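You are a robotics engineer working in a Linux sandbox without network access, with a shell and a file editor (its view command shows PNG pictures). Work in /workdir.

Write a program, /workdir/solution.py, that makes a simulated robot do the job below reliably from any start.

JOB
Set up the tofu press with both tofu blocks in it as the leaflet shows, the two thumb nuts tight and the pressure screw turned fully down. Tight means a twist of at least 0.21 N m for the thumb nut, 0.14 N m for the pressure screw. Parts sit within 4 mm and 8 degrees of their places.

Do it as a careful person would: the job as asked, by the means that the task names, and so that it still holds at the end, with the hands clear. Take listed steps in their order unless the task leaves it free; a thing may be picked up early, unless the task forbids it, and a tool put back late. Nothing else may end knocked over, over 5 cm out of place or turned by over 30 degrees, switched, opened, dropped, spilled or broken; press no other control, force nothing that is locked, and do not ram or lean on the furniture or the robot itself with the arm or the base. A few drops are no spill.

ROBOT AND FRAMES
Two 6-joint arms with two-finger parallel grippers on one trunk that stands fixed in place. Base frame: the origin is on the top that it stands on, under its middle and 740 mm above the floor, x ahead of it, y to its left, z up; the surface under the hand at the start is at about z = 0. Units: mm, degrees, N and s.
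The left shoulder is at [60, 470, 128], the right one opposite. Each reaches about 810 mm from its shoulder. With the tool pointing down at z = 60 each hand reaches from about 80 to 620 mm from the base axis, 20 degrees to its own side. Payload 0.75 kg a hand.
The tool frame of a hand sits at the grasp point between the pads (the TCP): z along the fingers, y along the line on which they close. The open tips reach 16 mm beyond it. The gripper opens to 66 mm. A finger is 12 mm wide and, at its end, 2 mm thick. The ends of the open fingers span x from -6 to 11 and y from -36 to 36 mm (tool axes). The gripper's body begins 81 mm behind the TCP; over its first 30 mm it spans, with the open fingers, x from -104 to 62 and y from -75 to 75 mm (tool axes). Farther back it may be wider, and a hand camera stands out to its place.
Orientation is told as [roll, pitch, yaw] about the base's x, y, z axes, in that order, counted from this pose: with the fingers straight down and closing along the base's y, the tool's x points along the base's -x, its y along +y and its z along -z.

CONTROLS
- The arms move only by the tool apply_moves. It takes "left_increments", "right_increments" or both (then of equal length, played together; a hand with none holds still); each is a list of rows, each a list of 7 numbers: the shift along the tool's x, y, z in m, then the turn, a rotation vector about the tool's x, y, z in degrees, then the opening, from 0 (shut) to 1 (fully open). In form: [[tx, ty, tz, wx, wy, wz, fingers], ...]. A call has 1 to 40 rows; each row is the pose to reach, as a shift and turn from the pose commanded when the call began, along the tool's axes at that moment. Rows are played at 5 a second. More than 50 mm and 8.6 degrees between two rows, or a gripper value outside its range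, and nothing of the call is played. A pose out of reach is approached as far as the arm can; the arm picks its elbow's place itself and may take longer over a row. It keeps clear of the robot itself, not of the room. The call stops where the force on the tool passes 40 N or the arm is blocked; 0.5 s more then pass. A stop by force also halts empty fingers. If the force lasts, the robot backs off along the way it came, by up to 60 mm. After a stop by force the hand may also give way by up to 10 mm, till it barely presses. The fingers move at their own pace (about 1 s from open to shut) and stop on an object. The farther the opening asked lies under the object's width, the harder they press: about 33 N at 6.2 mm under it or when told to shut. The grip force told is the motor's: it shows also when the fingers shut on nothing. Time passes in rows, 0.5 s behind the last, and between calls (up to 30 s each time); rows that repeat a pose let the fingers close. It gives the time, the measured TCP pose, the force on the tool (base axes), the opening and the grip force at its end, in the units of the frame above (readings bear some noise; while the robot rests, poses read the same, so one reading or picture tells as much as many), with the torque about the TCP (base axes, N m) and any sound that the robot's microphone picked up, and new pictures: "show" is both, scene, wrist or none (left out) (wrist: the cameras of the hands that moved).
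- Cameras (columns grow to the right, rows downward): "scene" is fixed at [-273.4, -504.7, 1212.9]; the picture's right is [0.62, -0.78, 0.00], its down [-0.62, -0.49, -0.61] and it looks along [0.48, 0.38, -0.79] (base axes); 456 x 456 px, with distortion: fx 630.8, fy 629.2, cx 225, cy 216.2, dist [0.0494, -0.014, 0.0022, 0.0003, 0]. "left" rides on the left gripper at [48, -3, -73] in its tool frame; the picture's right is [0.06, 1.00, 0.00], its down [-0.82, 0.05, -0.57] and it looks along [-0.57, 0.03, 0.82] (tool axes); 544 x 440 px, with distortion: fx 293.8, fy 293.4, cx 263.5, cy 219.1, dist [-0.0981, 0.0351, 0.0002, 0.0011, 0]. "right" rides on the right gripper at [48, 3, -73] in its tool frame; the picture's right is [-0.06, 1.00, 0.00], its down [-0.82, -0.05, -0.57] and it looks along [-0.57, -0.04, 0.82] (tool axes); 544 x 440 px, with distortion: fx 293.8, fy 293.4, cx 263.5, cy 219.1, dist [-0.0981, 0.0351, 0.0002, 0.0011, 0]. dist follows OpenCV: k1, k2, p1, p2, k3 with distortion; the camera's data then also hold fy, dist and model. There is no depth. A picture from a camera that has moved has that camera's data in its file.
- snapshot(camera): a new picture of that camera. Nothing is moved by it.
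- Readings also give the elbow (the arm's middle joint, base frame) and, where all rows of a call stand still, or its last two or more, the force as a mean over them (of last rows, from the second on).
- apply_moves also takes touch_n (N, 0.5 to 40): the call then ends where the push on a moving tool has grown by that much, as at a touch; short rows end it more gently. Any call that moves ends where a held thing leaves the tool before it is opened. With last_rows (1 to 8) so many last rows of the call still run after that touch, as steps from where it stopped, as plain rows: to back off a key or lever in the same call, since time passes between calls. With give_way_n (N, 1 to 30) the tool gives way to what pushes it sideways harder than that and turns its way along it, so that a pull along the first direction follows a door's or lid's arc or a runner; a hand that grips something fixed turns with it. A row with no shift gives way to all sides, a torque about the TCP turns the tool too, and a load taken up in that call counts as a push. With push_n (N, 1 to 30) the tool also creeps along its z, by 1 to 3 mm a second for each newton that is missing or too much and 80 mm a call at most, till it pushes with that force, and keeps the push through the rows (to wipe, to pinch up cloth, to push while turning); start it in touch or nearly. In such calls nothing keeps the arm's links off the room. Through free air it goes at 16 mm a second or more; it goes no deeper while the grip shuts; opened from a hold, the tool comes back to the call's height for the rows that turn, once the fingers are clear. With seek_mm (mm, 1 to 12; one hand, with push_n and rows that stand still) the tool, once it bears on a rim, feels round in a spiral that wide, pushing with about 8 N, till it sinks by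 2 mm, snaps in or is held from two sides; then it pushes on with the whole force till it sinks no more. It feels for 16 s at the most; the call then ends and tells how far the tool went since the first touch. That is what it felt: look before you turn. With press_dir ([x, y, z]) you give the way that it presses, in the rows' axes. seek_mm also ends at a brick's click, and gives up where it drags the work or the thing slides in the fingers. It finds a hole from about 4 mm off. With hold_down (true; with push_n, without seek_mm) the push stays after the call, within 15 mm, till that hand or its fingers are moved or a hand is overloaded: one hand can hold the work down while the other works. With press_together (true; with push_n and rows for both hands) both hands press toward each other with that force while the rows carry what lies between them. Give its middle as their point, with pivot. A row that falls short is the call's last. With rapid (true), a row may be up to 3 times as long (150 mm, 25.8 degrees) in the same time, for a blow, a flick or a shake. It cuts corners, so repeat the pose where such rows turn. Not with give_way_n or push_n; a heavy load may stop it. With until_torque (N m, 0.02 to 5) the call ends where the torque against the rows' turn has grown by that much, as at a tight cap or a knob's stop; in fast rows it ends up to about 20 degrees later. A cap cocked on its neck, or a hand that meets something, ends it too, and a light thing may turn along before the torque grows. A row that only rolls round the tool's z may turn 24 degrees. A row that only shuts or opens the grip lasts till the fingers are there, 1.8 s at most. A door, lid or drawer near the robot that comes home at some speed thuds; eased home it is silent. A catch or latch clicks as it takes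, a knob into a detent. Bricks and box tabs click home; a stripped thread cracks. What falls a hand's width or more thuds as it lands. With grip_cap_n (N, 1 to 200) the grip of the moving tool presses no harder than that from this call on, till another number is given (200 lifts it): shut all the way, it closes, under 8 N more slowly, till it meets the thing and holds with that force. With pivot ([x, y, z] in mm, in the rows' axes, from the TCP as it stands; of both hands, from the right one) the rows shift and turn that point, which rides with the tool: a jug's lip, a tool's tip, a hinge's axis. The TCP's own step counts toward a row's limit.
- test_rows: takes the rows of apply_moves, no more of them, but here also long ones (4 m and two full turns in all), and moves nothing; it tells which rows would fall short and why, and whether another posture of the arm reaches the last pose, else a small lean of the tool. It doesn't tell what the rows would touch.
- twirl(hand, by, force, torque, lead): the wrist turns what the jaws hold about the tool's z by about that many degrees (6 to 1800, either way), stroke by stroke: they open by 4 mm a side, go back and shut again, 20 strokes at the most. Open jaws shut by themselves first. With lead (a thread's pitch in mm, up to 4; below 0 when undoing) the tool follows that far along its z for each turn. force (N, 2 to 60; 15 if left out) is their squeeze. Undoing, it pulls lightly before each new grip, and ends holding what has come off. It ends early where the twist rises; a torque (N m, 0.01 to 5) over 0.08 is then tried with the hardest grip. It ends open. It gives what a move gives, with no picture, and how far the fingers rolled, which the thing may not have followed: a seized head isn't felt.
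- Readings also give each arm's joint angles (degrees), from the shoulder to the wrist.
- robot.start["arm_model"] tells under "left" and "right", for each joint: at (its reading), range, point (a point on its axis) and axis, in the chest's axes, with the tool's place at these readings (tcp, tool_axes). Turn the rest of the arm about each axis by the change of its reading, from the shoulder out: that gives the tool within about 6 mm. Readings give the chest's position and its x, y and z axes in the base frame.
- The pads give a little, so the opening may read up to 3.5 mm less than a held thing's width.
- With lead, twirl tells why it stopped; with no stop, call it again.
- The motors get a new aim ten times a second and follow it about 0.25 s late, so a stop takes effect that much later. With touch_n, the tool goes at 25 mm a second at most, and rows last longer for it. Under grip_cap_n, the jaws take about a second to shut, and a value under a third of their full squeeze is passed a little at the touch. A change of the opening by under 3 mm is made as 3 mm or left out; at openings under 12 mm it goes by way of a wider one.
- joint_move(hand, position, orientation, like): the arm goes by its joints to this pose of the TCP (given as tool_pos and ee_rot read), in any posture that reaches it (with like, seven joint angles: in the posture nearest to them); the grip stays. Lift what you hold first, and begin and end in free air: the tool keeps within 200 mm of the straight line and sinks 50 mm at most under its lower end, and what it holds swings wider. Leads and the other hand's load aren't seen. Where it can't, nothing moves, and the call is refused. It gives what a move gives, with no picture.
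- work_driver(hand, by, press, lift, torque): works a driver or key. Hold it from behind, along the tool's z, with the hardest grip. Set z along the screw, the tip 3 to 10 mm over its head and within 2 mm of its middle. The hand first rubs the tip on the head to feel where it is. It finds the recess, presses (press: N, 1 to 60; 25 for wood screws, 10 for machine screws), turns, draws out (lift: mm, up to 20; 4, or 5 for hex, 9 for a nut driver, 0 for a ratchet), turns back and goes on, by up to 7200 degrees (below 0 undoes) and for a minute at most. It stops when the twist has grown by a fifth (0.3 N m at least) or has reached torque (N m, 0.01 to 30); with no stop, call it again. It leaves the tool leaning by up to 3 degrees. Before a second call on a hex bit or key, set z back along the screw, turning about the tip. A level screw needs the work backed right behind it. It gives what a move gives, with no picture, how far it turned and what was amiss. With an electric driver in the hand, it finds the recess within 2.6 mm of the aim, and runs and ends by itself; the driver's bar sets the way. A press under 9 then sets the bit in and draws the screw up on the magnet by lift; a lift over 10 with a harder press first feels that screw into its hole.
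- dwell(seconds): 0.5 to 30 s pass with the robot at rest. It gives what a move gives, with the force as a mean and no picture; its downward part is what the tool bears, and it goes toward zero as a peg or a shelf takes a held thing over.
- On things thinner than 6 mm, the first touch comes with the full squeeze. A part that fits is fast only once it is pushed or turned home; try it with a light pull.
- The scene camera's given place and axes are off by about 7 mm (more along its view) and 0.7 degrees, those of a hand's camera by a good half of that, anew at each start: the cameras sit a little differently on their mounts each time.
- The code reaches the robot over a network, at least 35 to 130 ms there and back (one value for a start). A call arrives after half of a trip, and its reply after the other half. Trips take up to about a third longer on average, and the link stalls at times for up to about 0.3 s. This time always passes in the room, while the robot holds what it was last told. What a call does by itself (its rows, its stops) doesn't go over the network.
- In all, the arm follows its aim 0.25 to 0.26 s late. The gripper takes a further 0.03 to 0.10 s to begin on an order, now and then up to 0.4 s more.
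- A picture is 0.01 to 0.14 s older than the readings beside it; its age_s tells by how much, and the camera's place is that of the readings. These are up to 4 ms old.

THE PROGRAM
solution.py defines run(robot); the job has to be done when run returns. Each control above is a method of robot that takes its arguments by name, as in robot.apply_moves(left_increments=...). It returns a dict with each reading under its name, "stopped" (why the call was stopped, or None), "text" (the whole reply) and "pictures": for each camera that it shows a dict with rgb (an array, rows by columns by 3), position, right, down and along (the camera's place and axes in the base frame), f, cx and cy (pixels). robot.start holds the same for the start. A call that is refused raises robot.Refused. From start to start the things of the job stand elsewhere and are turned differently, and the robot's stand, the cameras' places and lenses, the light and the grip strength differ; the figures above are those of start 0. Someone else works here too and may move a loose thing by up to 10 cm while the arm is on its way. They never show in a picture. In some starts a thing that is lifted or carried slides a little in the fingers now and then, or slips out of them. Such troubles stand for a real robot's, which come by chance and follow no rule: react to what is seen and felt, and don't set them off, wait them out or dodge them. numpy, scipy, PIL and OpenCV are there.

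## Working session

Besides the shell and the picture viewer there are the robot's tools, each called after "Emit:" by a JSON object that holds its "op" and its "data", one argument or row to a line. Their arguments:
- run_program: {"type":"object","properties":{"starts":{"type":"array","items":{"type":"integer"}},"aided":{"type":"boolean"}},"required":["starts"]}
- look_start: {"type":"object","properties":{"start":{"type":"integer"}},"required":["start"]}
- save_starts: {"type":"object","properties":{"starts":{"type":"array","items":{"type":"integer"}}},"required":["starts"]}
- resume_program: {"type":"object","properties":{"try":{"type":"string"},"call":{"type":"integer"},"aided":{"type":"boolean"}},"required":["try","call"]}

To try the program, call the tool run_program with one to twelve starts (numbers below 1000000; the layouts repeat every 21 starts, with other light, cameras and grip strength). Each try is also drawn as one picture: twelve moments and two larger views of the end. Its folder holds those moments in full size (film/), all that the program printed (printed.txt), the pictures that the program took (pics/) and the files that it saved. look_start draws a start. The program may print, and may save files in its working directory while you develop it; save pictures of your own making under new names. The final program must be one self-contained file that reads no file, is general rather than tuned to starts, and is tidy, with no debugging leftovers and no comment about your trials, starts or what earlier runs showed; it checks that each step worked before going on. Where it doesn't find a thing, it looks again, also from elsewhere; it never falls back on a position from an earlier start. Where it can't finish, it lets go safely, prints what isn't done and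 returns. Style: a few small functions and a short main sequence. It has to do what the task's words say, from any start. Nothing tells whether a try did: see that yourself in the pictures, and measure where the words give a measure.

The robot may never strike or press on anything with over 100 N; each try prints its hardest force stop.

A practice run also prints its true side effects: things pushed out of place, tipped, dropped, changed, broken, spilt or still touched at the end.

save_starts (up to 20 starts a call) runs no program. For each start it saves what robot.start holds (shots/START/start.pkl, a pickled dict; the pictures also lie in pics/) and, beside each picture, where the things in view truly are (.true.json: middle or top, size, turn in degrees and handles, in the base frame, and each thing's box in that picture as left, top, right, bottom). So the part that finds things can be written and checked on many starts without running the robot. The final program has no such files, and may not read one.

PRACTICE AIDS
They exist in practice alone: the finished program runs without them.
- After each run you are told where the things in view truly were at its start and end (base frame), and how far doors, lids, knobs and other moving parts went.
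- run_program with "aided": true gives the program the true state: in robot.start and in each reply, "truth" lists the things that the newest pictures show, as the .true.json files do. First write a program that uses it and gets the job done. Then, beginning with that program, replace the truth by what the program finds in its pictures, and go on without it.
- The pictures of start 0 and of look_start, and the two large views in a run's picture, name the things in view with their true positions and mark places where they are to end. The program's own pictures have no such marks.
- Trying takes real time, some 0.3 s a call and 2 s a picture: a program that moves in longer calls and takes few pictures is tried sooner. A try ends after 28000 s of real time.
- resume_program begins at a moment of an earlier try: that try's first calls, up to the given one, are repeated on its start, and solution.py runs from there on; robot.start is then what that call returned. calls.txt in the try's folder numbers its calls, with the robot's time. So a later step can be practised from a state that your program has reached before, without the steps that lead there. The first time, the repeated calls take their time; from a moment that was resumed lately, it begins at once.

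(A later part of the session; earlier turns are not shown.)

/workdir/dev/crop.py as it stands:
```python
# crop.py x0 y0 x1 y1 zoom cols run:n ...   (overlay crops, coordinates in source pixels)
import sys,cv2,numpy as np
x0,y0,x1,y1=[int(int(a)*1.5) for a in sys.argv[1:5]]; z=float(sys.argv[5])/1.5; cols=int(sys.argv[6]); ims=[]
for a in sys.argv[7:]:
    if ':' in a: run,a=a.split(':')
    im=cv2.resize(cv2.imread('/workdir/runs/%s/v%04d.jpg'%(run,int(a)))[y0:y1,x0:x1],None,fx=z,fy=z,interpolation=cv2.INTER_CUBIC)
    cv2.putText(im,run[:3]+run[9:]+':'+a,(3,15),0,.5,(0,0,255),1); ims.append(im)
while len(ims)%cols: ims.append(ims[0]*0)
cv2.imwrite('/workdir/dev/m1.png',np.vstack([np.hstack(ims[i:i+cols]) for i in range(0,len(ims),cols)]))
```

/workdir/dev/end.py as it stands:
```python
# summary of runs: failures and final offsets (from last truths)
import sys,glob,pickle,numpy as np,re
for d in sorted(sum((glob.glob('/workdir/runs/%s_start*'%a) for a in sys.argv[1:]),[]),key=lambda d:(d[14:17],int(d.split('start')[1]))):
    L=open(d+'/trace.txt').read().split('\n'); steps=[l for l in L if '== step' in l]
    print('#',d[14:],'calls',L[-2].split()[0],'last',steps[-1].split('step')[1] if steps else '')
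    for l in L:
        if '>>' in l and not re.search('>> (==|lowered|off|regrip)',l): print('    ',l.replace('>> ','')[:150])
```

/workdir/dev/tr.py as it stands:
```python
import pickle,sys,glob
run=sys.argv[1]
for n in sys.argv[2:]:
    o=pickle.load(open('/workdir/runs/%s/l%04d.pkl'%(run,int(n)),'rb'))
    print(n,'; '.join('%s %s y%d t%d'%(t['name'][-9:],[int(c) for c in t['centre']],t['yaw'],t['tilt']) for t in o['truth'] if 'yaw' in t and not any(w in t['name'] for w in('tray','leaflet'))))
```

Emit:
{"op": "run_program", "data": {
  "starts": [0,1,2,4,5,6,7,8,9,10,11,13],
  "aided": true
}}

```text
start 0: the program ran to its end; ended at 407 s after 287 calls; force stops 0; side effects: none; picture: runs/043_start0/film.png
truly, at the start (base frame, mm): tofu press base middle [290.0, 47.0, 71.0], turned -14.0 degrees; drip pan middle [257.0, 359.0, 14.0], turned 81.0 degrees; tofu mold middle [366.0, 327.0, 35.0], turned -90.0 degrees; tofu block middle [461.0, 372.0, 24.0], turned -90.0 degrees; tofu block middle [471.0, 295.0, 24.0], turned -139.0 degrees; pressing plate middle [263.0, -250.0, 19.0], turned -90.0 degrees; cross bar middle [333.0, -250.0, 12.0], turned -90.0 degrees; nylon washer middle [431.0, -180.0, 15.0], turned -90.0 degrees; nylon washer middle [431.0, -240.0, 15.0], turned -90.0 degrees; thumb nut middle [497.0, -170.0, 12.0], turned 57.0 degrees; thumb nut middle [385.0, -218.0, 12.0], turned 11.0 degrees; pressure screw middle [513.0, -337.0, 24.0], turned 29.0 degrees; blue prep tray middle [358.0, 317.0, 6.0], turned -90.0 degrees; beige prep tray middle [366.0, -250.0, 15.0], turned -90.0 degrees; tofu press leaflet middle [641.0, -15.0, 133.0], turned -91.0 degrees; napkin middle [322.0, 564.0, 17.0], its own corners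 [[263.0, 627.0, 1.0], [244.0, 487.0, 1.0], [401.0, 498.0, 1.0], [384.0, 644.0, 1.0]], 25% lying open
truly, at the end (base frame, mm): tofu press base middle [245.0, -6.0, 71.0], turned 0.0 degrees; drip pan middle [244.0, -6.0, 32.0], turned 0.0 degrees; tofu mold middle [241.0, -3.0, 57.0], turned 0.0 degrees; tofu block middle [265.0, -3.0, 54.0], turned 179.0 degrees; tofu block middle [215.0, -3.0, 54.0], turned 0.0 degrees; pressing plate middle [263.0, -250.0, 19.0], turned -90.0 degrees; cross bar middle [333.0, -250.0, 12.0], turned -90.0 degrees; nylon washer middle [431.0, -180.0, 15.0], turned -90.0 degrees; nylon washer middle [431.0, -240.0, 15.0], turned -90.0 degrees; thumb nut middle [497.0, -170.0, 12.0], turned 57.0 degrees; thumb nut middle [385.0, -218.0, 12.0], turned 11.0 degrees; pressure screw middle [513.0, -337.0, 24.0], turned 29.0 degrees; napkin middle [322.0, 564.0, 17.0], its own corners [[263.0, 627.0, 1.0], [244.0, 487.0, 1.0], [401.0, 498.0, 1.0], [384.0, 644.0, 1.0]], 25% lying open; blue prep tray middle [358.0, 317.0, 6.0], turned -90.0 degrees; beige prep tray middle [366.0, -250.0, 15.0], turned -90.0 degrees
last step 4 second tofu block calls 287

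start 1: the program ran to its end; ended at 1171 s after 828 calls; force stops 0; side effects: none; picture: runs/043_start1/film.png
truly, at the start (base frame, mm): tofu press base middle [340.0, 75.0, 71.0], turned -12.0 degrees; drip pan middle [263.0, 399.0, 14.0], turned -94.0 degrees; tofu mold middle [366.0, 416.0, 35.0], turned -94.0 degrees; tofu block middle [355.0, 303.0, 24.0], turned 139.0 degrees; tofu block middle [458.0, 341.0, 24.0], turned -94.0 degrees; pressing plate middle [250.0, -147.0, 19.0], turned -78.0 degrees; cross bar middle [326.0, -201.0, 12.0], turned -89.0 degrees; nylon washer middle [423.0, -129.0, 15.0], turned -89.0 degrees; nylon washer middle [424.0, -189.0, 15.0], turned -89.0 degrees; thumb nut middle [377.0, -181.0, 12.0], turned 116.0 degrees; thumb nut middle [275.0, -237.0, 12.0], turned 100.0 degrees; pressure screw middle [386.0, -313.0, 24.0], turned -99.0 degrees; beige prep tray middle [359.0, -200.0, 15.0], turned -89.0 degrees; blue prep tray middle [358.0, 383.0, 6.0], turned -94.0 degrees; tofu press leaflet middle [643.0, 184.0, 133.0], turned -88.0 degrees
truly, at the end (base frame, mm): tofu press base middle [233.0, -21.0, 71.0], turned 0.0 degrees; drip pan middle [232.0, -22.0, 32.0], turned 0.0 degrees; tofu mold middle [234.0, -21.0, 57.0], turned 1.0 degrees; tofu block middle [261.0, -21.0, 54.0], turned 1.0 degrees; tofu block middle [208.0, -21.0, 54.0], turned 1.0 degrees; pressing plate middle [234.0, -20.0, 89.0], turned 1.0 degrees; cross bar middle [233.0, -21.0, 120.0], turned -180.0 degrees; thumb nut middle [325.0, -20.0, 140.0], turned 144.0 degrees; thumb nut middle [141.0, -21.0, 140.0], turned 115.0 degrees; pressure screw middle [233.0, -21.0, 133.0], turned 161.0 degrees; blue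 prep tray middle [358.0, 383.0, 6.0], turned -94.0 degrees; napkin middle [322.0, 614.0, 17.0], its own corners [[263.0, 677.0, 1.0], [244.0, 537.0, 1.0], [401.0, 548.0, 1.0], [384.0, 694.0, 1.0]], 25% lying open; beige prep tray middle [359.0, -207.0, 15.0], turned -89.0 degrees
last step 11 pressure screw calls 828

start 2: the program ran to its end; ended at 1325 s after 867 calls; force stops 0; side effects: none; picture: runs/043_start2/film.png
truly, at the start (base frame, mm): tofu press base middle [315.0, -2.0, 71.0], turned -175.0 degrees; drip pan middle [248.0, 300.0, 14.0], turned -82.0 degrees; tofu mold middle [360.0, 274.0, 35.0], turned 103.0 degrees; tofu block middle [419.0, 397.0, 24.0], turned 7.0 degrees; tofu block middle [450.0, 283.0, 24.0], turned -82.0 degrees; pressing plate middle [258.0, -239.0, 19.0], turned -93.0 degrees; cross bar middle [328.0, -243.0, 12.0], turned -93.0 degrees; nylon washer middle [429.0, -178.0, 15.0], turned -93.0 degrees; nylon washer middle [426.0, -237.0, 15.0], turned -93.0 degrees; thumb nut middle [417.0, -348.0, 12.0], turned -172.0 degrees; thumb nut middle [479.0, -240.0, 12.0], turned -93.0 degrees; pressure screw middle [472.0, -305.0, 24.0], turned -136.0 degrees; beige prep tray middle [361.0, -244.0, 15.0], turned -93.0 degrees; blue prep tray middle [343.0, 303.0, 6.0], turned -82.0 degrees; tofu press leaflet middle [650.0, 92.0, 133.0], turned -90.0 degrees
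truly, at the end (base frame, mm): tofu press base middle [252.0, -17.0, 71.0], turned 178.0 degrees; drip pan middle [251.0, -17.0, 32.0], turned -2.0 degrees; tofu mold middle [251.0, -14.0, 57.0], turned 178.0 degrees; tofu block middle [225.0, -14.0, 54.0], turned -2.0 degrees; tofu block middle [276.0, -15.0, 54.0], turned 178.0 degrees; pressing plate middle [252.0, -14.0, 89.0], turned -2.0 degrees; cross bar middle [251.0, -16.0, 120.0], turned 178.0 degrees; nylon washer middle [161.0, -14.0, 130.0], turned -43.0 degrees; nylon washer middle [344.0, -20.0, 130.0], turned -14.0 degrees; thumb nut middle [344.0, -20.0, 140.0], turned -167.0 degrees; thumb nut middle [160.0, -13.0, 140.0], turned -82.0 degrees; pressure screw middle [251.0, -16.0, 133.0], turned 151.0 degrees; napkin middle [322.0, 564.0, 17.0], its own corners [[263.0, 627.0, 1.0], [244.0, 487.0, 1.0], [401.0, 498.0, 1.0], [384.0, 644.0, 1.0]], 25% lying open; blue prep tray middle [343.0, 303.0, 6.0], turned -82.0 degrees; beige prep tray middle [361.0, -244.0, 15.0], turned -93.0 degrees
last step 11 pressure screw calls 867

start 4: the program ran to its end; ended at 1174 s after 982 calls; force stops 6, the hardest at 40 N; side effects: none; picture: runs/043_start4/film.png
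truly, at the start (base frame, mm): tofu press base middle [324.0, 9.0, 71.0], turned -61.0 degrees; drip pan middle [221.0, 310.0, 14.0], turned -90.0 degrees; tofu mold middle [324.0, 310.0, 35.0], turned -90.0 degrees; tofu block middle [419.0, 355.0, 24.0], turned -90.0 degrees; tofu block middle [418.0, 226.0, 24.0], turned -28.0 degrees; pressing plate middle [213.0, -300.0, 19.0], turned -90.0 degrees; cross bar middle [283.0, -300.0, 12.0], turned -90.0 degrees; nylon washer middle [381.0, -230.0, 15.0], turned -90.0 degrees; nylon washer middle [381.0, -290.0, 15.0], turned -90.0 degrees; thumb nut middle [341.0, -397.0, 12.0], turned 35.0 degrees; thumb nut middle [433.0, -253.0, 12.0], turned -44.0 degrees; pressure screw middle [437.0, -357.0, 24.0], turned 73.0 degrees; beige prep tray middle [316.0, -300.0, 15.0], turned -90.0 degrees; blue prep tray middle [316.0, 300.0, 6.0], turned -90.0 degrees; tofu press leaflet middle [587.0, 45.0, 133.0], turned -90.0 degrees
truly, at the end (base frame, mm): tofu press base middle [237.0, -16.0, 71.0], turned -8.0 degrees; drip pan middle [236.0, -16.0, 32.0], turned -8.0 degrees; tofu mold middle [237.0, -15.0, 57.0], turned -8.0 degrees; tofu block middle [210.0, -11.0, 54.0], turned -8.0 degrees; tofu block middle [263.0, -17.0, 54.0], turned 173.0 degrees; pressing plate middle [236.0, -16.0, 89.0], turned -8.0 degrees; cross bar middle [238.0, -15.0, 120.0], turned 172.0 degrees; nylon washer middle [147.0, -3.0, 130.0], turned -32.0 degrees; nylon washer middle [329.0, -28.0, 130.0], turned -30.0 degrees; thumb nut middle [329.0, -28.0, 140.0], turned 100.0 degrees; thumb nut middle [146.0, -3.0, 140.0], turned -39.0 degrees; pressure screw middle [446.0, -354.0, 24.0], turned 164.0 degrees; napkin middle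 [272.0, 514.0, 17.0], its own corners [[213.0, 577.0, 1.0], [194.0, 437.0, 1.0], [351.0, 448.0, 1.0], [334.0, 594.0, 1.0]], 25% lying open; beige prep tray middle [327.0, -299.0, 15.0], turned -89.0 degrees; blue prep tray middle [316.0, 300.0, 6.0], turned -90.0 degrees; chopstick cup middle [286.0, 798.0, 50.0], turned -90.0 degrees
last step 11 pressure screw calls 982

start 5: the program ran to its end; ended at 375 s after 279 calls; force stops 0; side effects: none; picture: runs/043_start5/film.png
truly, at the start (base frame, mm): tofu press base middle [340.0, 13.0, 71.0], turned 3.0 degrees; drip pan middle [271.0, 360.0, 14.0], turned -90.0 degrees; tofu mold middle [374.0, 360.0, 35.0], turned -90.0 degrees; tofu block middle [476.0, 360.0, 24.0], turned 60.0 degrees; tofu block middle [478.0, 277.0, 24.0], turned -178.0 degrees; pressing plate middle [257.0, -237.0, 19.0], turned -94.0 degrees; cross bar middle [326.0, -242.0, 12.0], turned -94.0 degrees; nylon washer middle [429.0, -180.0, 15.0], turned -94.0 degrees; nylon washer middle [425.0, -240.0, 15.0], turned -94.0 degrees; thumb nut middle [485.0, -326.0, 12.0], turned 56.0 degrees; thumb nut middle [478.0, -244.0, 12.0], turned -94.0 degrees; pressure screw middle [264.0, -133.0, 24.0], turned 29.0 degrees; beige prep tray middle [359.0, -245.0, 15.0], turned -94.0 degrees; blue prep tray middle [366.0, 350.0, 6.0], turned -90.0 degrees; tofu press leaflet middle [649.0, 54.0, 133.0], turned -89.0 degrees
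truly, at the end (base frame, mm): tofu press base middle [237.0, -11.0, 71.0], turned -1.0 degrees; drip pan middle [237.0, -10.0, 32.0], turned -1.0 degrees; tofu mold middle [234.0, -8.0, 65.0], turned 1.0 degrees; tofu block middle [259.0, -9.0, 61.0], turned 1.0 degrees; tofu block middle [209.0, -10.0, 61.0], turned -179.0 degrees; pressing plate middle [257.0, -237.0, 19.0], turned -94.0 degrees; cross bar middle [326.0, -242.0, 12.0], turned -94.0 degrees; nylon washer middle [429.0, -180.0, 15.0], turned -94.0 degrees; nylon washer middle [425.0, -240.0, 15.0], turned -94.0 degrees; thumb nut middle [485.0, -326.0, 12.0], turned 56.0 degrees; thumb nut middle [478.0, -244.0, 12.0], turned -94.0 degrees; pressure screw middle [264.0, -133.0, 24.0], turned 29.0 degrees; blue prep tray middle [366.0, 350.0, 6.0], turned -90.0 degrees; napkin middle [322.0, 564.0, 17.0], its own corners [[263.0, 627.0, 1.0], [244.0, 487.0, 1.0], [401.0, 498.0, 1.0], [384.0, 644.0, 1.0]], 25% lying open; beige prep tray middle [359.0, -245.0, 15.0], turned -94.0 degrees
last step 4 second tofu block calls 279

start 6: the program ran to its end; ended at 363 s after 253 calls; force stops 0; side effects: none; picture: runs/043_start6/film.png
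truly, at the start (base frame, mm): tofu press base middle [330.0, -4.0, 71.0], turned -20.0 degrees; drip pan middle [271.0, 360.0, 14.0], turned -90.0 degrees; tofu mold middle [374.0, 360.0, 35.0], turned -90.0 degrees; tofu block middle [455.0, 370.0, 24.0], turned 9.0 degrees; tofu block middle [476.0, 277.0, 24.0], turned -105.0 degrees; pressing plate middle [258.0, -254.0, 19.0], turned -88.0 degrees; cross bar middle [328.0, -251.0, 12.0], turned -88.0 degrees; nylon washer middle [422.0, -177.0, 15.0], turned -88.0 degrees; nylon washer middle [425.0, -237.0, 15.0], turned -88.0 degrees; thumb nut middle [475.0, -175.0, 12.0], turned -88.0 degrees; thumb nut middle [469.0, -254.0, 12.0], turned 92.0 degrees; pressure screw middle [563.0, -227.0, 14.0], turned 137.0 degrees; beige prep tray middle [361.0, -250.0, 15.0], turned -88.0 degrees; blue prep tray middle [366.0, 350.0, 6.0], turned -90.0 degrees; tofu press leaflet middle [636.0, 62.0, 133.0], turned -90.0 degrees
truly, at the end (base frame, mm): tofu press base middle [235.0, -6.0, 71.0], turned -1.0 degrees; drip pan middle [235.0, -7.0, 32.0], turned -1.0 degrees; tofu mold middle [236.0, -8.0, 57.0], turned -2.0 degrees; tofu block middle [261.0, -8.0, 54.0], turned -2.0 degrees; tofu block middle [210.0, -7.0, 54.0], turned -2.0 degrees; pressing plate middle [258.0, -254.0, 19.0], turned -88.0 degrees; cross bar middle [328.0, -251.0, 12.0], turned -88.0 degrees; nylon washer middle [422.0, -177.0, 15.0], turned -88.0 degrees; nylon washer middle [425.0, -237.0, 15.0], turned -88.0 degrees; thumb nut middle [475.0, -175.0, 12.0], turned -88.0 degrees; thumb nut middle [469.0, -254.0, 12.0], turned 92.0 degrees; pressure screw middle [563.0, -227.0, 14.0], turned 137.0 degrees; napkin middle [322.0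, 564.0, 17.0], its own corners [[263.0, 627.0, 1.0], [244.0, 487.0, 1.0], [401.0, 498.0, 1.0], [384.0, 644.0, 1.0]], 25% lying open; blue prep tray middle [366.0, 350.0, 6.0], turned -90.0 degrees; beige prep tray middle [361.0, -250.0, 15.0], turned -88.0 degrees
last step 4 second tofu block calls 253

start 7: the program ran to its end; ended at 629 s after 436 calls; force stops 0; side effects: none; picture: runs/043_start7/film.png
truly, at the start (base frame, mm): tofu press base middle [382.0, 43.0, 71.0], turned -174.0 degrees; drip pan middle [247.0, 294.0, 14.0], turned -94.0 degrees; tofu mold middle [349.0, 287.0, 35.0], turned -94.0 degrees; tofu block middle [432.0, 325.0, 24.0], turned -103.0 degrees; tofu block middle [441.0, 237.0, 24.0], turned -94.0 degrees; pressing plate middle [256.0, -310.0, 19.0], turned -91.0 degrees; cross bar middle [326.0, -311.0, 12.0], turned -91.0 degrees; nylon washer middle [425.0, -243.0, 15.0], turned -91.0 degrees; nylon washer middle [424.0, -303.0, 15.0], turned -91.0 degrees; thumb nut middle [494.0, -380.0, 12.0], turned 142.0 degrees; thumb nut middle [280.0, -209.0, 12.0], turned -1.0 degrees; pressure screw middle [379.0, -248.0, 24.0], turned -3.0 degrees; blue prep tray middle [341.0, 278.0, 6.0], turned -94.0 degrees; tofu press leaflet middle [633.0, 134.0, 133.0], turned -93.0 degrees; beige prep tray middle [359.0, -312.0, 15.0], turned -91.0 degrees
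truly, at the end (base frame, mm): tofu press base middle [246.0, -3.0, 71.0], turned -178.0 degrees; drip pan middle [246.0, -3.0, 32.0], turned 2.0 degrees; tofu mold middle [247.0, -2.0, 57.0], turned 2.0 degrees; tofu block middle [272.0, -3.0, 54.0], turned -178.0 degrees; tofu block middle [221.0, -4.0, 54.0], turned 2.0 degrees; pressing plate middle [247.0, -3.0, 89.0], turned 3.0 degrees; cross bar middle [247.0, -3.0, 120.0], turned -177.0 degrees; nylon washer middle [339.0, 1.0, 130.0], turned -5.0 degrees; nylon washer middle [155.0, -7.0, 130.0], turned -9.0 degrees; thumb nut middle [494.0, -379.0, 12.0], turned 142.0 degrees; thumb nut middle [338.0, 1.0, 146.0], turned 133.0 degrees; pressure screw middle [379.0, -249.0, 24.0], turned -92.0 degrees; napkin middle [322.0, 514.0, 17.0], its own corners [[263.0, 577.0, 1.0], [244.0, 437.0, 1.0], [401.0, 448.0, 1.0], [384.0, 594.0, 1.0]], 25% lying open; beige prep tray middle [359.0, -312.0, 15.0], turned -91.0 degrees; blue prep tray middle [341.0, 278.0, 6.0], turned -94.0 degrees; chopstick cup middle [336.0, 798.0, 50.0], turned -90.0 degrees
last step 9 first nut calls 436

start 8: the program ran to its end; ended at 1563 s after 860 calls; force stops 0; side effects: none; picture: runs/043_start8/film.png
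truly, at the start (base frame, mm): tofu press base middle [341.0, 8.0, 71.0], turned -36.0 degrees; drip pan middle [246.0, 295.0, 14.0], turned -87.0 degrees; tofu mold middle [349.0, 300.0, 35.0], turned -87.0 degrees; tofu block middle [441.0, 349.0, 24.0], turned -87.0 degrees; tofu block middle [446.0, 259.0, 24.0], turned -87.0 degrees; pressing plate middle [264.0, -259.0, 19.0], turned -120.0 degrees; cross bar middle [357.0, -308.0, 12.0], turned 85.0 degrees; nylon washer middle [424.0, -237.0, 15.0], turned -96.0 degrees; nylon washer middle [417.0, -296.0, 15.0], turned -96.0 degrees; thumb nut middle [476.0, -242.0, 12.0], turned -96.0 degrees; thumb nut middle [463.0, -398.0, 12.0], turned 111.0 degrees; pressure screw middle [262.0, -381.0, 24.0], turned -106.0 degrees; blue prep tray middle [341.0, 289.0, 6.0], turned -87.0 degrees; beige prep tray middle [351.0, -299.0, 15.0], turned -96.0 degrees; tofu press leaflet middle [644.0, -20.0, 133.0], turned -90.0 degrees; napkin middle [322.0, 514.0, 17.0], its own corners [[263.0, 577.0, 1.0], [244.0, 437.0, 1.0], [401.0, 448.0, 1.0], [384.0, 594.0, 1.0]], 25% lying open
truly, at the end (base frame, mm): tofu press base middle [233.0, -16.0, 71.0], turned -8.0 degrees; drip pan middle [232.0, -16.0, 32.0], turned -8.0 degrees; tofu mold middle [234.0, -14.0, 57.0], turned -9.0 degrees; tofu block middle [209.0, -11.0, 54.0], turned -9.0 degrees; tofu block middle [259.0, -19.0, 54.0], turned 172.0 degrees; pressing plate middle [233.0, -14.0, 89.0], turned -9.0 degrees; cross bar middle [234.0, -15.0, 120.0], turned -8.0 degrees; thumb nut middle [324.0, -29.0, 140.0], turned -73.0 degrees; thumb nut middle [142.0, -2.0, 140.0], turned 109.0 degrees; pressure screw middle [234.0, -15.0, 133.0], turned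 -93.0 degrees; napkin middle [322.0, 514.0, 17.0], its own corners [[263.0, 577.0, 1.0], [244.0, 437.0, 1.0], [401.0, 448.0, 1.0], [384.0, 594.0, 1.0]], 25% lying open; blue prep tray middle [341.0, 289.0, 6.0], turned -87.0 degrees; beige prep tray middle [351.0, -299.0, 15.0], turned -96.0 degrees
last step 11 pressure screw calls 860

start 9: the program ran to its end; ended at 349 s after 249 calls; force stops 0; side effects: none; picture: runs/043_start9/film.png
truly, at the start (base frame, mm): tofu press base middle [309.0, -8.0, 71.0], turned -119.0 degrees; drip pan middle [245.0, 270.0, 14.0], turned -89.0 degrees; tofu mold middle [348.0, 271.0, 35.0], turned -89.0 degrees; tofu block middle [442.0, 335.0, 24.0], turned 55.0 degrees; tofu block middle [401.0, 173.0, 24.0], turned -88.0 degrees; pressing plate middle [261.0, -335.0, 19.0], turned -88.0 degrees; cross bar middle [331.0, -332.0, 12.0], turned -88.0 degrees; nylon washer middle [426.0, -259.0, 15.0], turned -88.0 degrees; nylon washer middle [428.0, -319.0, 15.0], turned -88.0 degrees; thumb nut middle [479.0, -257.0, 12.0], turned -88.0 degrees; thumb nut middle [488.0, -367.0, 12.0], turned 164.0 degrees; pressure screw middle [268.0, -249.0, 18.0], turned -70.0 degrees; beige prep tray middle [364.0, -331.0, 15.0], turned -88.0 degrees; blue prep tray middle [340.0, 261.0, 6.0], turned -89.0 degrees; tofu press leaflet middle [642.0, -2.0, 133.0], turned -91.0 degrees
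truly, at the end (base frame, mm): tofu press base middle [237.0, -8.0, 71.0], turned -178.0 degrees; drip pan middle [236.0, -9.0, 32.0], turned 2.0 degrees; tofu mold middle [237.0, -8.0, 57.0], turned 2.0 degrees; tofu block middle [211.0, -9.0, 54.0], turned 2.0 degrees; tofu block middle [401.0, 177.0, 24.0], turned -87.0 degrees; pressing plate middle [261.0, -335.0, 19.0], turned -88.0 degrees; cross bar middle [331.0, -332.0, 12.0], turned -88.0 degrees; nylon washer middle [426.0, -259.0, 15.0], turned -88.0 degrees; nylon washer middle [428.0, -319.0, 15.0], turned -88.0 degrees; thumb nut middle [479.0, -257.0, 12.0], turned -88.0 degrees; thumb nut middle [488.0, -367.0, 12.0], turned 164.0 degrees; pressure screw middle [268.0, -249.0, 18.0], turned -70.0 degrees; napkin middle [322.0, 514.0, 17.0], its own corners [[263.0, 577.0, 1.0], [244.0, 437.0, 1.0], [401.0, 448.0, 1.0], [384.0, 594.0, 1.0]], 25% lying open; beige prep tray middle [364.0, -331.0, 15.0], turned -88.0 degrees; blue prep tray middle [340.0, 261.0, 6.0], turned -89.0 degrees; bamboo peg middle [247.0, 775.0, 52.0], turned -90.0 degrees
last step 4 second tofu block calls 249

start 10: the program ran to its end; ended at 664 s after 463 calls; force stops 0; side effects: none; picture: runs/043_start10/film.png
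truly, at the start (base frame, mm): tofu press base middle [323.0, 48.0, 71.0], turned 174.0 degrees; drip pan middle [253.0, 296.0, 14.0], turned -91.0 degrees; tofu mold middle [356.0, 295.0, 35.0], turned -91.0 degrees; tofu block middle [451.0, 339.0, 24.0], turned -91.0 degrees; tofu block middle [437.0, 260.0, 24.0], turned -6.0 degrees; pressing plate middle [256.0, -295.0, 19.0], turned -93.0 degrees; cross bar middle [326.0, -298.0, 12.0], turned -93.0 degrees; nylon washer middle [427.0, -233.0, 15.0], turned -93.0 degrees; nylon washer middle [424.0, -293.0, 15.0], turned -93.0 degrees; thumb nut middle [476.0, -289.0, 12.0], turned -9.0 degrees; thumb nut middle [378.0, -309.0, 12.0], turned 117.0 degrees; pressure screw middle [425.0, -422.0, 30.0], turned 109.0 degrees; blue prep tray middle [348.0, 285.0, 6.0], turned -91.0 degrees; beige prep tray middle [359.0, -300.0, 15.0], turned -93.0 degrees; tofu press leaflet middle [640.0, 23.0, 133.0], turned -88.0 degrees; napkin middle [322.0, 514.0, 17.0], its own corners [[263.0, 577.0, 1.0], [244.0, 437.0, 1.0], [401.0, 448.0, 1.0], [384.0, 594.0, 1.0]], 25% lying open
truly, at the end (base frame, mm): tofu press base middle [250.0, -8.0, 71.0], turned -180.0 degrees; drip pan middle [250.0, -9.0, 32.0], turned 0.0 degrees; tofu mold middle [251.0, -10.0, 57.0], turned 0.0 degrees; tofu block middle [225.0, -9.0, 54.0], turned 0.0 degrees; tofu block middle [276.0, -12.0, 53.0], turned -180.0 degrees; pressing plate middle [252.0, -9.0, 89.0], turned 0.0 degrees; cross bar middle [251.0, -8.0, 120.0], turned -180.0 degrees; nylon washer middle [158.0, -8.0, 130.0], turned -54.0 degrees; nylon washer middle [342.0, -9.0, 130.0], turned 3.0 degrees; thumb nut middle [476.0, -289.0, 12.0], turned -9.0 degrees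; thumb nut middle [342.0, -8.0, 147.0], turned -33.0 degrees; pressure screw middle [424.0, -422.0, 28.0], turned 177.0 degrees; napkin middle [322.0, 514.0, 17.0], its own corners [[263.0, 577.0, 1.0], [244.0, 437.0, 1.0], [401.0, 448.0, 1.0], [384.0, 594.0, 1.0]], 25% lying open; blue prep tray middle [348.0, 285.0, 6.0], turned -91.0 degrees; beige prep tray middle [359.0, -300.0, 15.0], turned -93.0 degrees; bamboo peg middle [247.0, 775.0, 52.0], turned -90.0 degrees
last step 9 first nut calls 463

start 11: the program did not end by itself; ended at 341 s after 227 calls; force stops 0; side effects: none; picture: runs/043_start11/film.png
truly, at the start (base frame, mm): tofu press base middle [341.0, -15.0, 71.0], turned -40.0 degrees; drip pan middle [261.0, 309.0, 14.0], turned -94.0 degrees; tofu mold middle [364.0, 302.0, 35.0], turned -94.0 degrees; tofu block middle [481.0, 349.0, 24.0], turned 179.0 degrees; tofu block middle [455.0, 250.0, 24.0], turned -94.0 degrees; pressing plate middle [263.0, -300.0, 19.0], turned -90.0 degrees; cross bar middle [343.0, -293.0, 12.0], turned -88.0 degrees; nylon washer middle [431.0, -230.0, 15.0], turned -90.0 degrees; nylon washer middle [431.0, -290.0, 15.0], turned -90.0 degrees; thumb nut middle [230.0, -392.0, 12.0], turned -138.0 degrees; thumb nut middle [494.0, -400.0, 12.0], turned -51.0 degrees; pressure screw middle [404.0, -358.0, 33.0], turned -124.0 degrees; blue prep tray middle [355.0, 292.0, 6.0], turned -94.0 degrees; beige prep tray middle [366.0, -300.0, 15.0], turned -90.0 degrees; tofu press leaflet middle [643.0, -32.0, 133.0], turned -89.0 degrees
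truly, at the end (base frame, mm): tofu press base middle [229.0, -17.0, 71.0], turned 0.0 degrees; drip pan middle [229.0, -17.0, 32.0], turned 0.0 degrees; tofu mold middle [229.0, -17.0, 57.0], turned 0.0 degrees; tofu block middle [203.0, -17.0, 54.0], turned -180.0 degrees; tofu block middle [254.0, -16.0, 54.0], turned -180.0 degrees; pressing plate middle [263.0, -300.0, 19.0], turned -90.0 degrees; cross bar middle [343.0, -293.0, 12.0], turned -88.0 degrees; nylon washer middle [431.0, -230.0, 15.0], turned -90.0 degrees; nylon washer middle [431.0, -290.0, 15.0], turned -90.0 degrees; thumb nut middle [230.0, -392.0, 12.0], turned -138.0 degrees; thumb nut middle [494.0, -400.0, 12.0], turned -51.0 degrees; pressure screw middle [404.0, -358.0, 33.0], turned -124.0 degrees; beige prep tray middle [366.0, -300.0, 15.0], turned -90.0 degrees; napkin middle [322.0, 514.0, 17.0], its own corners [[263.0, 577.0, 1.0], [244.0, 437.0, 1.0], [401.0, 448.0, 1.0], [384.0, 594.0, 1.0]], 25% lying open; blue prep tray middle [355.0, 292.0, 6.0], turned -94.0 degrees; bamboo peg middle [247.0, 775.0, 52.0], turned -90.0 degrees

start 13: the program ran to its end; ended at 1472 s after 824 calls; force stops 0; side effects: none; picture: runs/043_start13/film.png
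truly, at the start (base frame, mm): tofu press base middle [251.0, -7.0, 71.0], turned 46.0 degrees; drip pan middle [200.0, 284.0, 14.0], turned -91.0 degrees; tofu mold middle [303.0, 283.0, 35.0], turned -91.0 degrees; tofu block middle [398.0, 326.0, 24.0], turned -91.0 degrees; tofu block middle [408.0, 247.0, 24.0], turned 50.0 degrees; pressing plate middle [213.0, -300.0, 19.0], turned -90.0 degrees; cross bar middle [283.0, -300.0, 12.0], turned -90.0 degrees; nylon washer middle [381.0, -230.0, 15.0], turned -90.0 degrees; nylon washer middle [381.0, -290.0, 15.0], turned -90.0 degrees; thumb nut middle [430.0, -211.0, 12.0], turned 94.0 degrees; thumb nut middle [433.0, -383.0, 12.0], turned 66.0 degrees; pressure screw middle [113.0, -168.0, 20.0], turned 159.0 degrees; tofu press leaflet middle [586.0, 0.0, 133.0], turned -90.0 degrees; blue prep tray middle [295.0, 273.0, 6.0], turned -91.0 degrees; beige prep tray middle [316.0, -300.0, 15.0], turned -90.0 degrees
truly, at the end (base frame, mm): tofu press base middle [220.0, -20.0, 71.0], turned 0.0 degrees; drip pan middle [219.0, -20.0, 32.0], turned 0.0 degrees; tofu mold middle [221.0, -19.0, 57.0], turned 0.0 degrees; tofu block middle [195.0, -19.0, 54.0], turned -1.0 degrees; tofu block middle [246.0, -18.0, 54.0], turned 0.0 degrees; pressing plate middle [222.0, -19.0, 89.0], turned 0.0 degrees; cross bar middle [221.0, -20.0, 120.0], turned 180.0 degrees; thumb nut middle [312.0, -20.0, 140.0], turned 124.0 degrees; thumb nut middle [128.0, -20.0, 140.0], turned 114.0 degrees; pressure screw middle [113.0, -168.0, 20.0], turned 159.0 degrees; napkin middle [272.0, 514.0, 17.0], its own corners [[213.0, 577.0, 1.0], [194.0, 437.0, 1.0], [351.0, 448.0, 1.0], [334.0, 594.0, 1.0]], 25% lying open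; beige prep tray middle [316.0, -300.0, 15.0], turned -90.0 degrees; blue prep tray middle [295.0, 273.0, 6.0], turned -91.0 degrees; bamboo peg middle [197.0, 775.0, 52.0], turned -90.0 degrees; bamboo peg middle [153.0, 775.0, 52.0], turned -90.0 degrees; bamboo peg middle [109.0, 775.0, 52.0], turned -90.0 degrees
last step 11 pressure screw calls 824
```

```bash
cd /workdir; cat dev/mon.txt | awk 'NR%3==0'; python3 dev/end.py 043
```

```text
15:13:21 8.50 3.33 1.25 10/179 6824 mem 3249 86 85 62 67 49 48 50 58 30 49 52 49 
15:19:22 2.92 2.77 1.68 6/175 6944 mem 3923 246 231 247 238 260 241 259 221 249 231 227 239 
15:25:23 0.48 2.07 1.86 2/160 7093 mem 2904 393 456 315 407 459 410 420 279 287 253 227 249 
15:31:23 0.49 0.87 1.36 2/150 7221 mem 2199 478 600 548 571 608 463 436 279 287 253 227 249 
15:37:23 0.77 0.68 1.09 3/151 7333 mem 2202 652 742 777 713 687 463 436 279 287 253 227 249 
15:43:24 1.31 1.09 1.13 1/141 7461 mem 1396 817 705 758 982 828 463 436 279 287 253 227 249 
15:49:24 0.56 0.90 1.04 2/139 7584 mem 1054 795 774 867 982 828 463 436 279 287 253 227 249 
# 043_start0 calls 287 last  4 second tofu block
     206 second tofu block: the tofu block does not sit right
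     224 second tofu block: the fingers shut to 66 mm on the tofu block
     243 second tofu block: the fingers shut to 64 mm on the tofu block
     261 second tofu block: the fingers shut to 63 mm on the tofu block
     280 second tofu block: the fingers shut to 62 mm on the tofu block
# 043_start1 calls 828 last  11 pressure screw
# 043_start2 calls 867 last  11 pressure screw
     184 second tofu block: the left arm was stopped: stopped in row 16 (left hand): the held thing left the tool; the commanded pose is now the measured o
     529 first nut: the right arm was stopped: stopped in row 1 (right hand): the held thing left the tool; the commanded pose is now the measured one
# 043_start4 calls 982 last  11 pressure screw
     366 second washer: the washer is not seen in the fingers
     401 second washer: the washer is not seen in the fingers
     464 first nut: the right arm was stopped: stopped in row 1 (right hand): the force on the tool passed its limit at 40 N (the readings are from after t
     761 second nut: the right arm was stopped: stopped in row 1 (right hand): the held thing left the tool; the commanded pose is now the measured one
     831 pressure screw: the right arm was stopped: stopped in row 4 (right hand): the force on the tool passed its limit at 40 N (the readings are from af
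     865 pressure screw: the right arm was stopped: stopped in row 11 (right hand): the force on the tool passed its limit at 40 N (the readings are from a
     900 pressure screw: the right arm was stopped: stopped in row 3 (right hand): the force on the tool passed its limit at 40 N (the readings are from af
     934 pressure screw: the right arm was stopped: stopped in row 4 (right hand): the force on the tool passed its limit at 40 N (the readings are from af
     974 pressure screw: the right arm was stopped: stopped in row 3 (right hand): the force on the tool passed its limit at 40 N (the readings are from af
# 043_start5 calls 279 last  4 second tofu block
     205 second tofu block: the tofu block does not sit right
     223 second tofu block: the fingers shut to 64 mm on the tofu block
     235 second tofu block: the fingers could not get round the tofu block
     253 second tofu block: the fingers shut to 64 mm on the tofu block
     272 second tofu block: the fingers shut to 63 mm on the tofu block
# 043_start6 calls 253 last  4 second tofu block
     163 second tofu block: the left arm was stopped: stopped in row 6 (left hand): the held thing left the tool; the commanded pose is now the measured on
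     212 second tofu block: the tofu block does not sit right
     224 second tofu block: the fingers could not get round the tofu block
     237 second tofu block: the fingers could not get round the tofu block
     246 second tofu block: the fingers could not get round the tofu block
# 043_start7 calls 436 last  9 first nut
     127 first tofu block: the tofu block is no longer there
     420 first nut: the right arm was stopped: stopped in row 6 (right hand): the held thing left the tool; the commanded pose is now the measured one
     423 first nut: the right arm has no way to reach there
     426 first nut: the right arm has no way to reach there
     428 first nut: the right arm has no way to reach there
     430 first nut: the right arm has no way to reach there
# 043_start8 calls 860 last  11 pressure screw
     127 first tofu block: the tofu block is no longer there
     651 second nut: the right arm was stopped: stopped in row 1 (right hand): the held thing left the tool; the commanded pose is now the measured one
# 043_start9 calls 249 last  4 second tofu block
     177 second tofu block: the fingers shut to 42 mm on the tofu block
     194 second tofu block: the fingers shut to 43 mm on the tofu block
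     210 second tofu block: the fingers shut to 41 mm on the tofu block
     226 second tofu block: the fingers shut to 43 mm on the tofu block
     242 second tofu block: the fingers shut to 41 mm on the tofu block
# 043_start10 calls 463 last  9 first nut
     65 drip pan: the drip pan is no longer there
     160 first tofu block: the left arm was stopped: stopped in row 15 (left hand): the held thing left the tool; the commanded pose is now the measured on
     448 first nut: the right arm has no way to reach there
     451 first nut: the right arm has no way to reach there
     453 first nut: the right arm has no way to reach there
     455 first nut: the right arm has no way to reach there
     457 first nut: the right arm has no way to reach there
# 043_start11 calls 227 last  5 pressing plate
     86 mold: the mold is no longer there
# 043_start13 calls 824 last  11 pressure screw
     643 second nut: the right arm was stopped: stopped in row 1 (right hand): the held thing left the tool; the commanded pose is now the measured one
     673 second nut: the right arm was stopped: stopped in row 1 (right hand): the held thing left the tool; the commanded pose is now the measured one
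     696 second nut: the right arm was stopped: stopped in row 1 (right hand): the held thing left the tool; the commanded pose is now the measured one
     727 second nut: the right arm was stopped: stopped in row 1 (right hand): the held thing left the tool; the commanded pose is now the measured one
     780 pressure screw: the fingers could not get round the pressure screw
     789 pressure screw: the fingers could not get round the pressure screw
     798 pressure screw: the fingers could not get round the pressure screw
     808 pressure screw: the fingers could not get round the pressure screw
     817 pressure screw: the fingers could not get round the pressure screw
```

```bash
cd /workdir; for r in 0 5 6; do echo "#### $r"; grep -E "obs (tofu|mold)|>> |heard" runs/043_start$r/trace.txt | awk '$1>=115 && $1<=213' | cut -c1-150; done
```

```text
#### 0
116 >> lowered mold 0.0 [-0.6 -0.2  1.5] [-0.3 -0.1 -0.1]
121    obs mold True r0.81 s0.91/271 shift [ 0.2  0.3  0.6  0.2  0.1 -0.1] at [241.6  -8.6  27. ]
121 >> off mold [ 0.2  0.3  0.6  0.2  0.1 -0.1]
121 >> == step 3 first tofu block
124    obs tofu block True r0.91 s1.00/66 shift [-0.3  0.5  0.5 -0.1 -0.  -0. ] at [468.8 293.6   4.9]
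124    obs tofu block True r0.87 s1.00/39 shift [ 0.   0.3  0.4 -0.1  0.1 -0.1] at [459.1 369.8   4.5]
126    obs tofu block True r0.85 s1.00/66 shift [-0.  -0.   0.1 -0.  -0.  -0. ] at [468.8 293.5   4.8]
126    obs tofu block True r0.82 s1.00/32 shift [-0.  0.  0. -0.  0. -0.] at [459.1 369.7   4.6]
136    obs tofu block True r0.67 s0.89/51 r0.69 s0.91/51 shift [-0.2 -0.  -0.   0.1 -0.1 -0. ] at [467.7 294.3  42.1]
139    obs mold True r0.66 s0.84/122 r0.58 s0.45/148 shift [-0.  -0.   0.   0.  -0.2  0. ] at [242.1  -8.8  27. ]
139    obs tofu block True r0.63 s0.65/51 r0.77 s0.98/52 shift [ 0.  -0.  -0.  -0.1 -0.1 -0.1] at [215.8  -8.8 131.1]
145 >> lowered tofu block 60 [ 0.1  0.  60. ] [ 0.1 -0.  -0. ]
146    obs mold True r0.70 s0.96/168 shift [ 0.   0.   0.3 -0.   0.  -0. ] at [241.9  -8.8  27.2]
146    obs tofu block True r0.78 s0.91/51 shift [ 0.  0. -0.  0. -0.  0.] at [216.5  -8.9  94.2]
149 >> lowered tofu block 48 [ 0.7 -0.5 46.8] [ 0.1 -0.   0.1]
158 >> lowered tofu block 8 [0.5 0.2 8.1] [ 0.2 -0.   0.1]
163    obs mold True r0.81 s0.91/379 shift [-0.  0.  0. -0.  0. -0.] at [241.9  -8.8  27.3]
163    obs tofu block True r0.79 s0.83/41 r0.76 s0.87/45 shift [-0.8  0.2 -0.3  0.  -0.   0.1] at [216.7  -8.9  35. ]
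163 >> off tofu block [-0.8  0.2 -0.3  0.  -0.   0.1]
163 >> == step 4 second tofu block
166    obs tofu block True r0.89 s1.00/66 shift [ 0.1  0.   0.  -0.  -0.  -0. ] at [459.  369.8   4.8]
168    obs tofu block True r0.86 s1.00/66 shift [ 0.  0. -0. -0. -0.  0.] at [459.  369.8   4.8]
178    obs tofu block True r0.56 s0.57/49 r0.65 s0.66/50 r0.76 s1.00/51 shift [ 0.1 -0.  -5.6  0.3  0.3 -0.3] at [457.9 369.1  40.5]
181    obs mold True r0.75 s0.83/131 r0.76 s0.90/131 shift [ 0.   0.   0.  -0.   0.1 -0. ] at [241.4  -8.6  27.3]
181    obs tofu block True r0.76 s0.95/51 shift [ 0.  -0.   0.1 -0.1 -0.1  0.2] at [267.9  -7.9 126.6]
186 >> lowered tofu block 60 [-0.2 -0.4 59.9] [-0.   0.2  0. ]
187    obs mold True r0.72 s0.90/200 shift [ 0.  0.  0. -0.  0.  0.] at [241.4  -8.6  27.3]
187    obs tofu block True r0.71 s0.80/51 r0.73 s0.82/51 shift [-0.   0.   0.  -0.   0.   0.1] at [267.3  -9.5  95. ]
190 >> lowered tofu block 48 [-1.1 -0.3 48.2] [-0.  -0.1  0. ]
201 >> lowered tofu block 8 [-0.1  0.8  7. ] [0.1 0.3 0.1]
206    obs mold True r0.77 s0.89/335 r0.76 s0.89/335 shift [ 0. -0.  0. -0.  0.  0.] at [241.3  -8.7  27.3]
206    obs tofu block True r0.77 s0.61/46 r0.76 s0.70/45 r0.78 s0.87/47 shift [-2.4  0.1 -6.3 -0.3 -1.7  0.3] at [264.8  -8.7  29. ]
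206 >> off tofu block [-2.4  0.1 -6.3 -0.3 -1.7  0.3]
206 >> second tofu block: the tofu block does not sit right
213    obs tofu block True r0.86 s0.80/51 r0.87 s0.85/55 shift [-1.   0.2  0.2  0.4  2.7 -0.1] at [263.9  -8.5  29.2]
213    obs mold True r0.74 s0.88/348 r0.74 s0.88/348 shift [-0. -0.  0. -0.  0. -0.] at [241.3  -8.7  27.3]
213    obs tofu block True r0.88 s0.80/40 r0.86 s0.79/42 shift [ 0.  -0.  -0.   0.  -0.  -0.1] at [216.1  -8.7  35. ]
#### 5
115 >> lowered mold 0.0 [-0.3 -0.8  1.4] [-0.5 -0.2  0.1]
120    obs mold True r0.82 s0.96/243 shift [ 0.5  1.1  0.7  0.3 -0.1 -0.3] at [243.6  -9.8  26.2]
120 >> off mold [ 0.5  1.1  0.7  0.3 -0.1 -0.3]
120 >> == step 3 first tofu block
123    obs tofu block True r0.89 s1.00/66 shift [ 0.4 -0.2  0.3  0.   0.  -0.1] at [481.1 281.6   4.1]
123    obs tofu block True r0.88 s1.00/52 shift [ 0.  -0.1 -0.1 -0.  -0.   0.1] at [477.7 364.9   3.8]
125    obs tofu block True r0.87 s1.00/66 shift [-0.   0.   0.1 -0.  -0.  -0. ] at [480.9 281.6   4.3]
125    obs tofu block True r0.78 s1.00/30 shift [ 0.  -0.   0.1  0.  -0.   0. ] at [477.8 364.9   3.9]
135    obs tofu block True r0.78 s1.00/52 shift [-0.8  0.2  0.1  0.3  0.8  0.1] at [481.9 281.3  43.4]
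138    obs mold True r0.70 s0.91/117 shift [-0.1  0.   0.  -0.  -0.2  0.1] at [243.8  -9.7  26.2]
138    obs tofu block True r0.80 s1.00/52 shift [-0.  -0.  -0.  -0.1 -0.   0. ] at [218.8 -10.5 127.7]
143 >> lowered tofu block 60 [-0.3  0.4 57.7] [ 0.2 -0.2 -0. ]
144    obs mold True r0.72 s0.96/169 shift [ 0.   0.   0.2 -0.  -0.  -0. ] at [243.6  -9.5  26.4]
144    obs tofu block True r0.86 s0.98/52 shift [ 0.  0.  0.  0. -0. -0.] at [217.1  -9.2  91.7]
147 >> lowered tofu block 48 [ 0.3  0.3 49. ] [ 0.3 -0.3 -0. ]
157 >> lowered tofu block 8 [0.1 0.3 7.5] [ 0.4 -0.2 -0.1]
162    obs mold True r0.83 s0.72/378 r0.78 s0.73/378 r0.85 s0.89/378 shift [ 1.2  0.3  0.   0.  -0.  -0.5] at [242.6  -9.8  26.5]
162    obs tofu block True r0.85 s0.83/41 r0.86 s0.97/42 shift [-0.3 -0.7 -0.1 -0.   0.   0.3] at [216.9  -8.8  34.5]
162 >> off tofu block [-0.3 -0.7 -0.1 -0.   0.   0.3]
162 >> == step 4 second tofu block
165    obs tofu block True r0.93 s1.00/66 shift [-0.1  0.   0.1 -0.   0.   0. ] at [477.6 364.8   4.1]
167    obs tofu block True r0.91 s1.00/66 shift [-0.  0.  0. -0. -0.  0.] at [477.6 364.8   4.1]
177    obs tofu block True r0.79 s1.00/51 shift [ 0.4 -0.3  0.2 -0.3 -0.4 -0. ] at [475.9 365.7  42.4]
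181    obs mold True r0.57 s0.83/82 r0.56 s0.82/87 shift [ 0.1  0.   0.   0.1  0.  -0. ] at [242.2  -9.8  26.5]
181    obs tofu block True r0.73 s0.83/51 r0.76 s0.90/52 shift [-0.   0.1 -0.   0.1  0.1  0. ] at [267.8  -9.5 128.7]
185 >> lowered tofu block 60 [-0.   1.3 60. ] [-0.5  0.   0. ]
186    obs mold True r0.59 s0.76/79 r0.58 s0.85/79 shift [ 0.  -0.  -0.1 -0.   0.  -0. ] at [242.3  -9.9  26.4]
186    obs tofu block True r0.77 s0.94/51 shift [-0.   0.   0.   0.   0.   0.1] at [267.9  -8.5  95. ]
190 >> lowered tofu block 48 [-0.6  0.9 48.8] [-0.2 -0.1 -0. ]
200 >> lowered tofu block 8 [-0.4  0.   8.1] [-0.1 -0.1  0. ]
205    obs mold True r0.70 s0.91/184 shift [-0.  -0.   0.1 -0.   0.   0. ] at [242.7  -9.7  26.5]
205    obs tofu block True r0.86 s0.68/66 r0.81 s0.68/66 r0.90 s0.95/58 shift [ 0.8  1.6  1.   2.6 -5.2  0.3] at [269.6  -8.4  35.4]
205 >> off tofu block [ 0.8  1.6  1.   2.6 -5.2  0.3]
205 >> second tofu block: the tofu block does not sit right
211    obs tofu block True r0.84 s0.84/48 r0.89 s0.84/51 shift [-0.1 -0.8 -0.5 -1.5  0.5 -0.1] at [269.5  -9.1  34.9]
211    obs mold True r0.70 s0.89/214 r0.73 s0.89/214 shift [ 0.  0.  0.  0. -0.  0.] at [242.7  -9.7  26.5]
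211    obs tofu block True r0.83 s0.96/24 shift [ 0.   0.   0.  -0.  -0.  -0.1] at [217.1  -8.6  34.5]
213    obs tofu block True r0.84 s0.93/40 shift [-0.1 -0.4 -0.1 -0.6  0.2 -0. ] at [269.4  -9.6  35. ]
213    obs mold True r0.74 s0.91/188 shift [ 0.  -0.   0.1 -0.   0.  -0. ] at [242.6  -9.9  26.5]
213    obs tofu block True r0.70 s1.00/22 shift [ 0. -0.  0. -0. -0. -0.] at [216.9  -8.8  34.5]
#### 6
121    obs tofu block True r0.55 s0.67/53 r0.76 s0.97/53 shift [-0.4 -0.2  0.  -0.2  0.3 -0. ] at [473.  274.1  43.7]
124    obs mold True r0.62 s0.82/122 r0.50 s0.59/124 shift [-0.1 -0.  -0.   0.  -0.1  0. ] at [231.9 -10.7  26.9]
124    obs tofu block True r0.52 s0.66/52 r0.77 s1.00/53 shift [ 0.   0.   0.   0.  -0.1  0. ] at [205.4 -10.1 131.6]
129 >> lowered tofu block 60 [ 0.1  0.4 60.7] [ 0.1 -0.1 -0.1]
130    obs mold True r0.68 s0.93/160 shift [-0.  -0.   0.2 -0.   0.  -0. ] at [231.7 -10.5  27.2]
130    obs tofu block True r0.69 s0.93/52 shift [ 0.   0.  -0.   0.  -0.1 -0. ] at [206.   -9.8  95.4]
133 >> lowered tofu block 48 [-0.5 -0.5 48.4] [-0.1  0.1  0.1]
144 >> lowered tofu block 8 [-0.   0.1  7.9] [-0.   0.1  0.1]
149    obs mold True r0.88 s0.94/378 shift [-0. -0.  0. -0.  0. -0.] at [231.7 -10.7  27.3]
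149    obs tofu block True r0.70 s0.88/40 r0.70 s0.93/40 shift [ 0.2  0.1 -0.3 -0.  -0.  -0.1] at [205.4 -10.2  34.9]
149 >> off tofu block [ 0.2  0.1 -0.3 -0.  -0.  -0.1]
149 >> == step 4 second tofu block
152    obs tofu block True r0.81 s0.99/66 shift [-0.1  0.1  0.1 -0.  -0.  -0.1] at [451.6 367.1   5.2]
154    obs tofu block True r0.78 s1.00/66 shift [-0. -0.  0. -0.  0. -0.] at [451.6 367.    5.2]
163 >> second tofu block: the left arm was stopped: stopped in row 6 (left hand): the held thing left the tool; the commanded pose is now the measured
170    obs tofu block True r0.84 s1.00/66 shift [ 0.4 -0.2 -0.4 -0.1  0.   1.6] at [448.2 377.9   3.3]
173    obs tofu block True r0.80 s0.99/66 shift [-0.2  0.6  1.   0.  -0.   0. ] at [447.9 378.5   4.4]
175    obs tofu block True r0.78 s0.98/66 shift [-0.   0.   0.2 -0.  -0.  -0.1] at [447.8 378.5   4.6]
185    obs tofu block True r0.63 s0.91/53 shift [ 0.6  0.1 -0.3  0.2 -1.   0.3] at [447.7 378.9  42.9]
189    obs mold True r0.53 s0.73/123 r0.61 s0.86/122 r0.56 s0.67/104 shift [ 0.  0. -0.  0.  0. -0.] at [231.1 -10.9  27.2]
189    obs tofu block True r0.52 s0.72/52 r0.78 s0.99/54 shift [-0.1 -0.   0.1 -0.1  0.3 -0. ] at [259.7  -9.8 132.2]
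194 >> lowered tofu block 60 [-0.4 -0.  59. ] [-0.3  0.2  0. ]
195    obs mold True r0.61 s0.85/81 r0.62 s0.86/80 shift [ 0.  -0.  -0.1  0.   0.  -0. ] at [231.2 -10.8  27.2]
195    obs tofu block True r0.56 s0.76/52 r0.58 s0.81/54 shift [-0.  -0.  -0.  -0.   0.1 -0. ] at [256.4 -11.2  94.5]
198 >> lowered tofu block 48 [-0.7  1.9 44.7] [-0.7 -0.  -0.1]
207 >> lowered tofu block 8 [-0.3  0.6  8.8] [-0.1  0.2  0. ]
212    obs mold True r0.70 s0.88/205 r0.69 s0.88/205 shift [ 0. -0. -0. -0. -0.  0.] at [231.1 -10.5  27.2]
212    obs tofu block True r0.65 s0.85/52 r0.78 s0.90/60 shift [ 1.3  1.3  1.4  1.4 -6.3 -0. ] at [258.4  -9.5  36.7]
212 >> off tofu block [ 1.3  1.3  1.4  1.4 -6.3 -0. ]
212 >> second tofu block: the tofu block does not sit right
```

```bash
cd /workdir; python3 dev/tr.py 043_start0 206 | cut -c1-330;  python3 dev/tr.py 043_start5 205| cut -c1-330; python3 dev/tr.py 043_start6 212| cut -c1-330; python3 dev/crop.py 100 0 450 330 1.15 3 043_start0:206 043_start5:205 043_start6:212 043_start9:170
```

```text
206 ress base [245, -6, 71] y0 t0; drip pan [246, -6, 32] y0 t0; tofu mold [245, -6, 57] y0 t0; ofu block [271, -6, 54] y180 t0; ofu block [220, -6, 54] y0 t0; ing plate [263, -250, 19] y-90 t0; cross bar [333, -250, 12] y-90 t0; on washer [431, -180, 15] y-90 t0; on washer [431, -240, 15] y-90 t0; thumb nut [497, -170, 12] y57 
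205 ress base [237, -11, 71] y-1 t0; drip pan [238, -12, 32] y-1 t0; tofu mold [236, -12, 57] y-1 t0; ofu block [261, -13, 54] y-1 t0; ofu block [210, -11, 54] y179 t0; ing plate [257, -237, 19] y-94 t0; cross bar [326, -242, 12] y-94 t0; on washer [429, -180, 15] y-94 t0; on washer [425, -240, 15] y-94 t0; thumb nut [485, -326,
212 ress base [235, -6, 71] y-1 t0; drip pan [235, -7, 32] y-1 t0; tofu mold [235, -6, 57] y-1 t0; ofu block [260, -6, 54] y-1 t0; ofu block [209, -6, 54] y-1 t0; ing plate [258, -254, 19] y-88 t0; cross bar [328, -251, 12] y-88 t0; on washer [422, -177, 15] y-88 t0; on washer [425, -237, 15] y-88 t0; thumb nut [475, -175, 12] y
```

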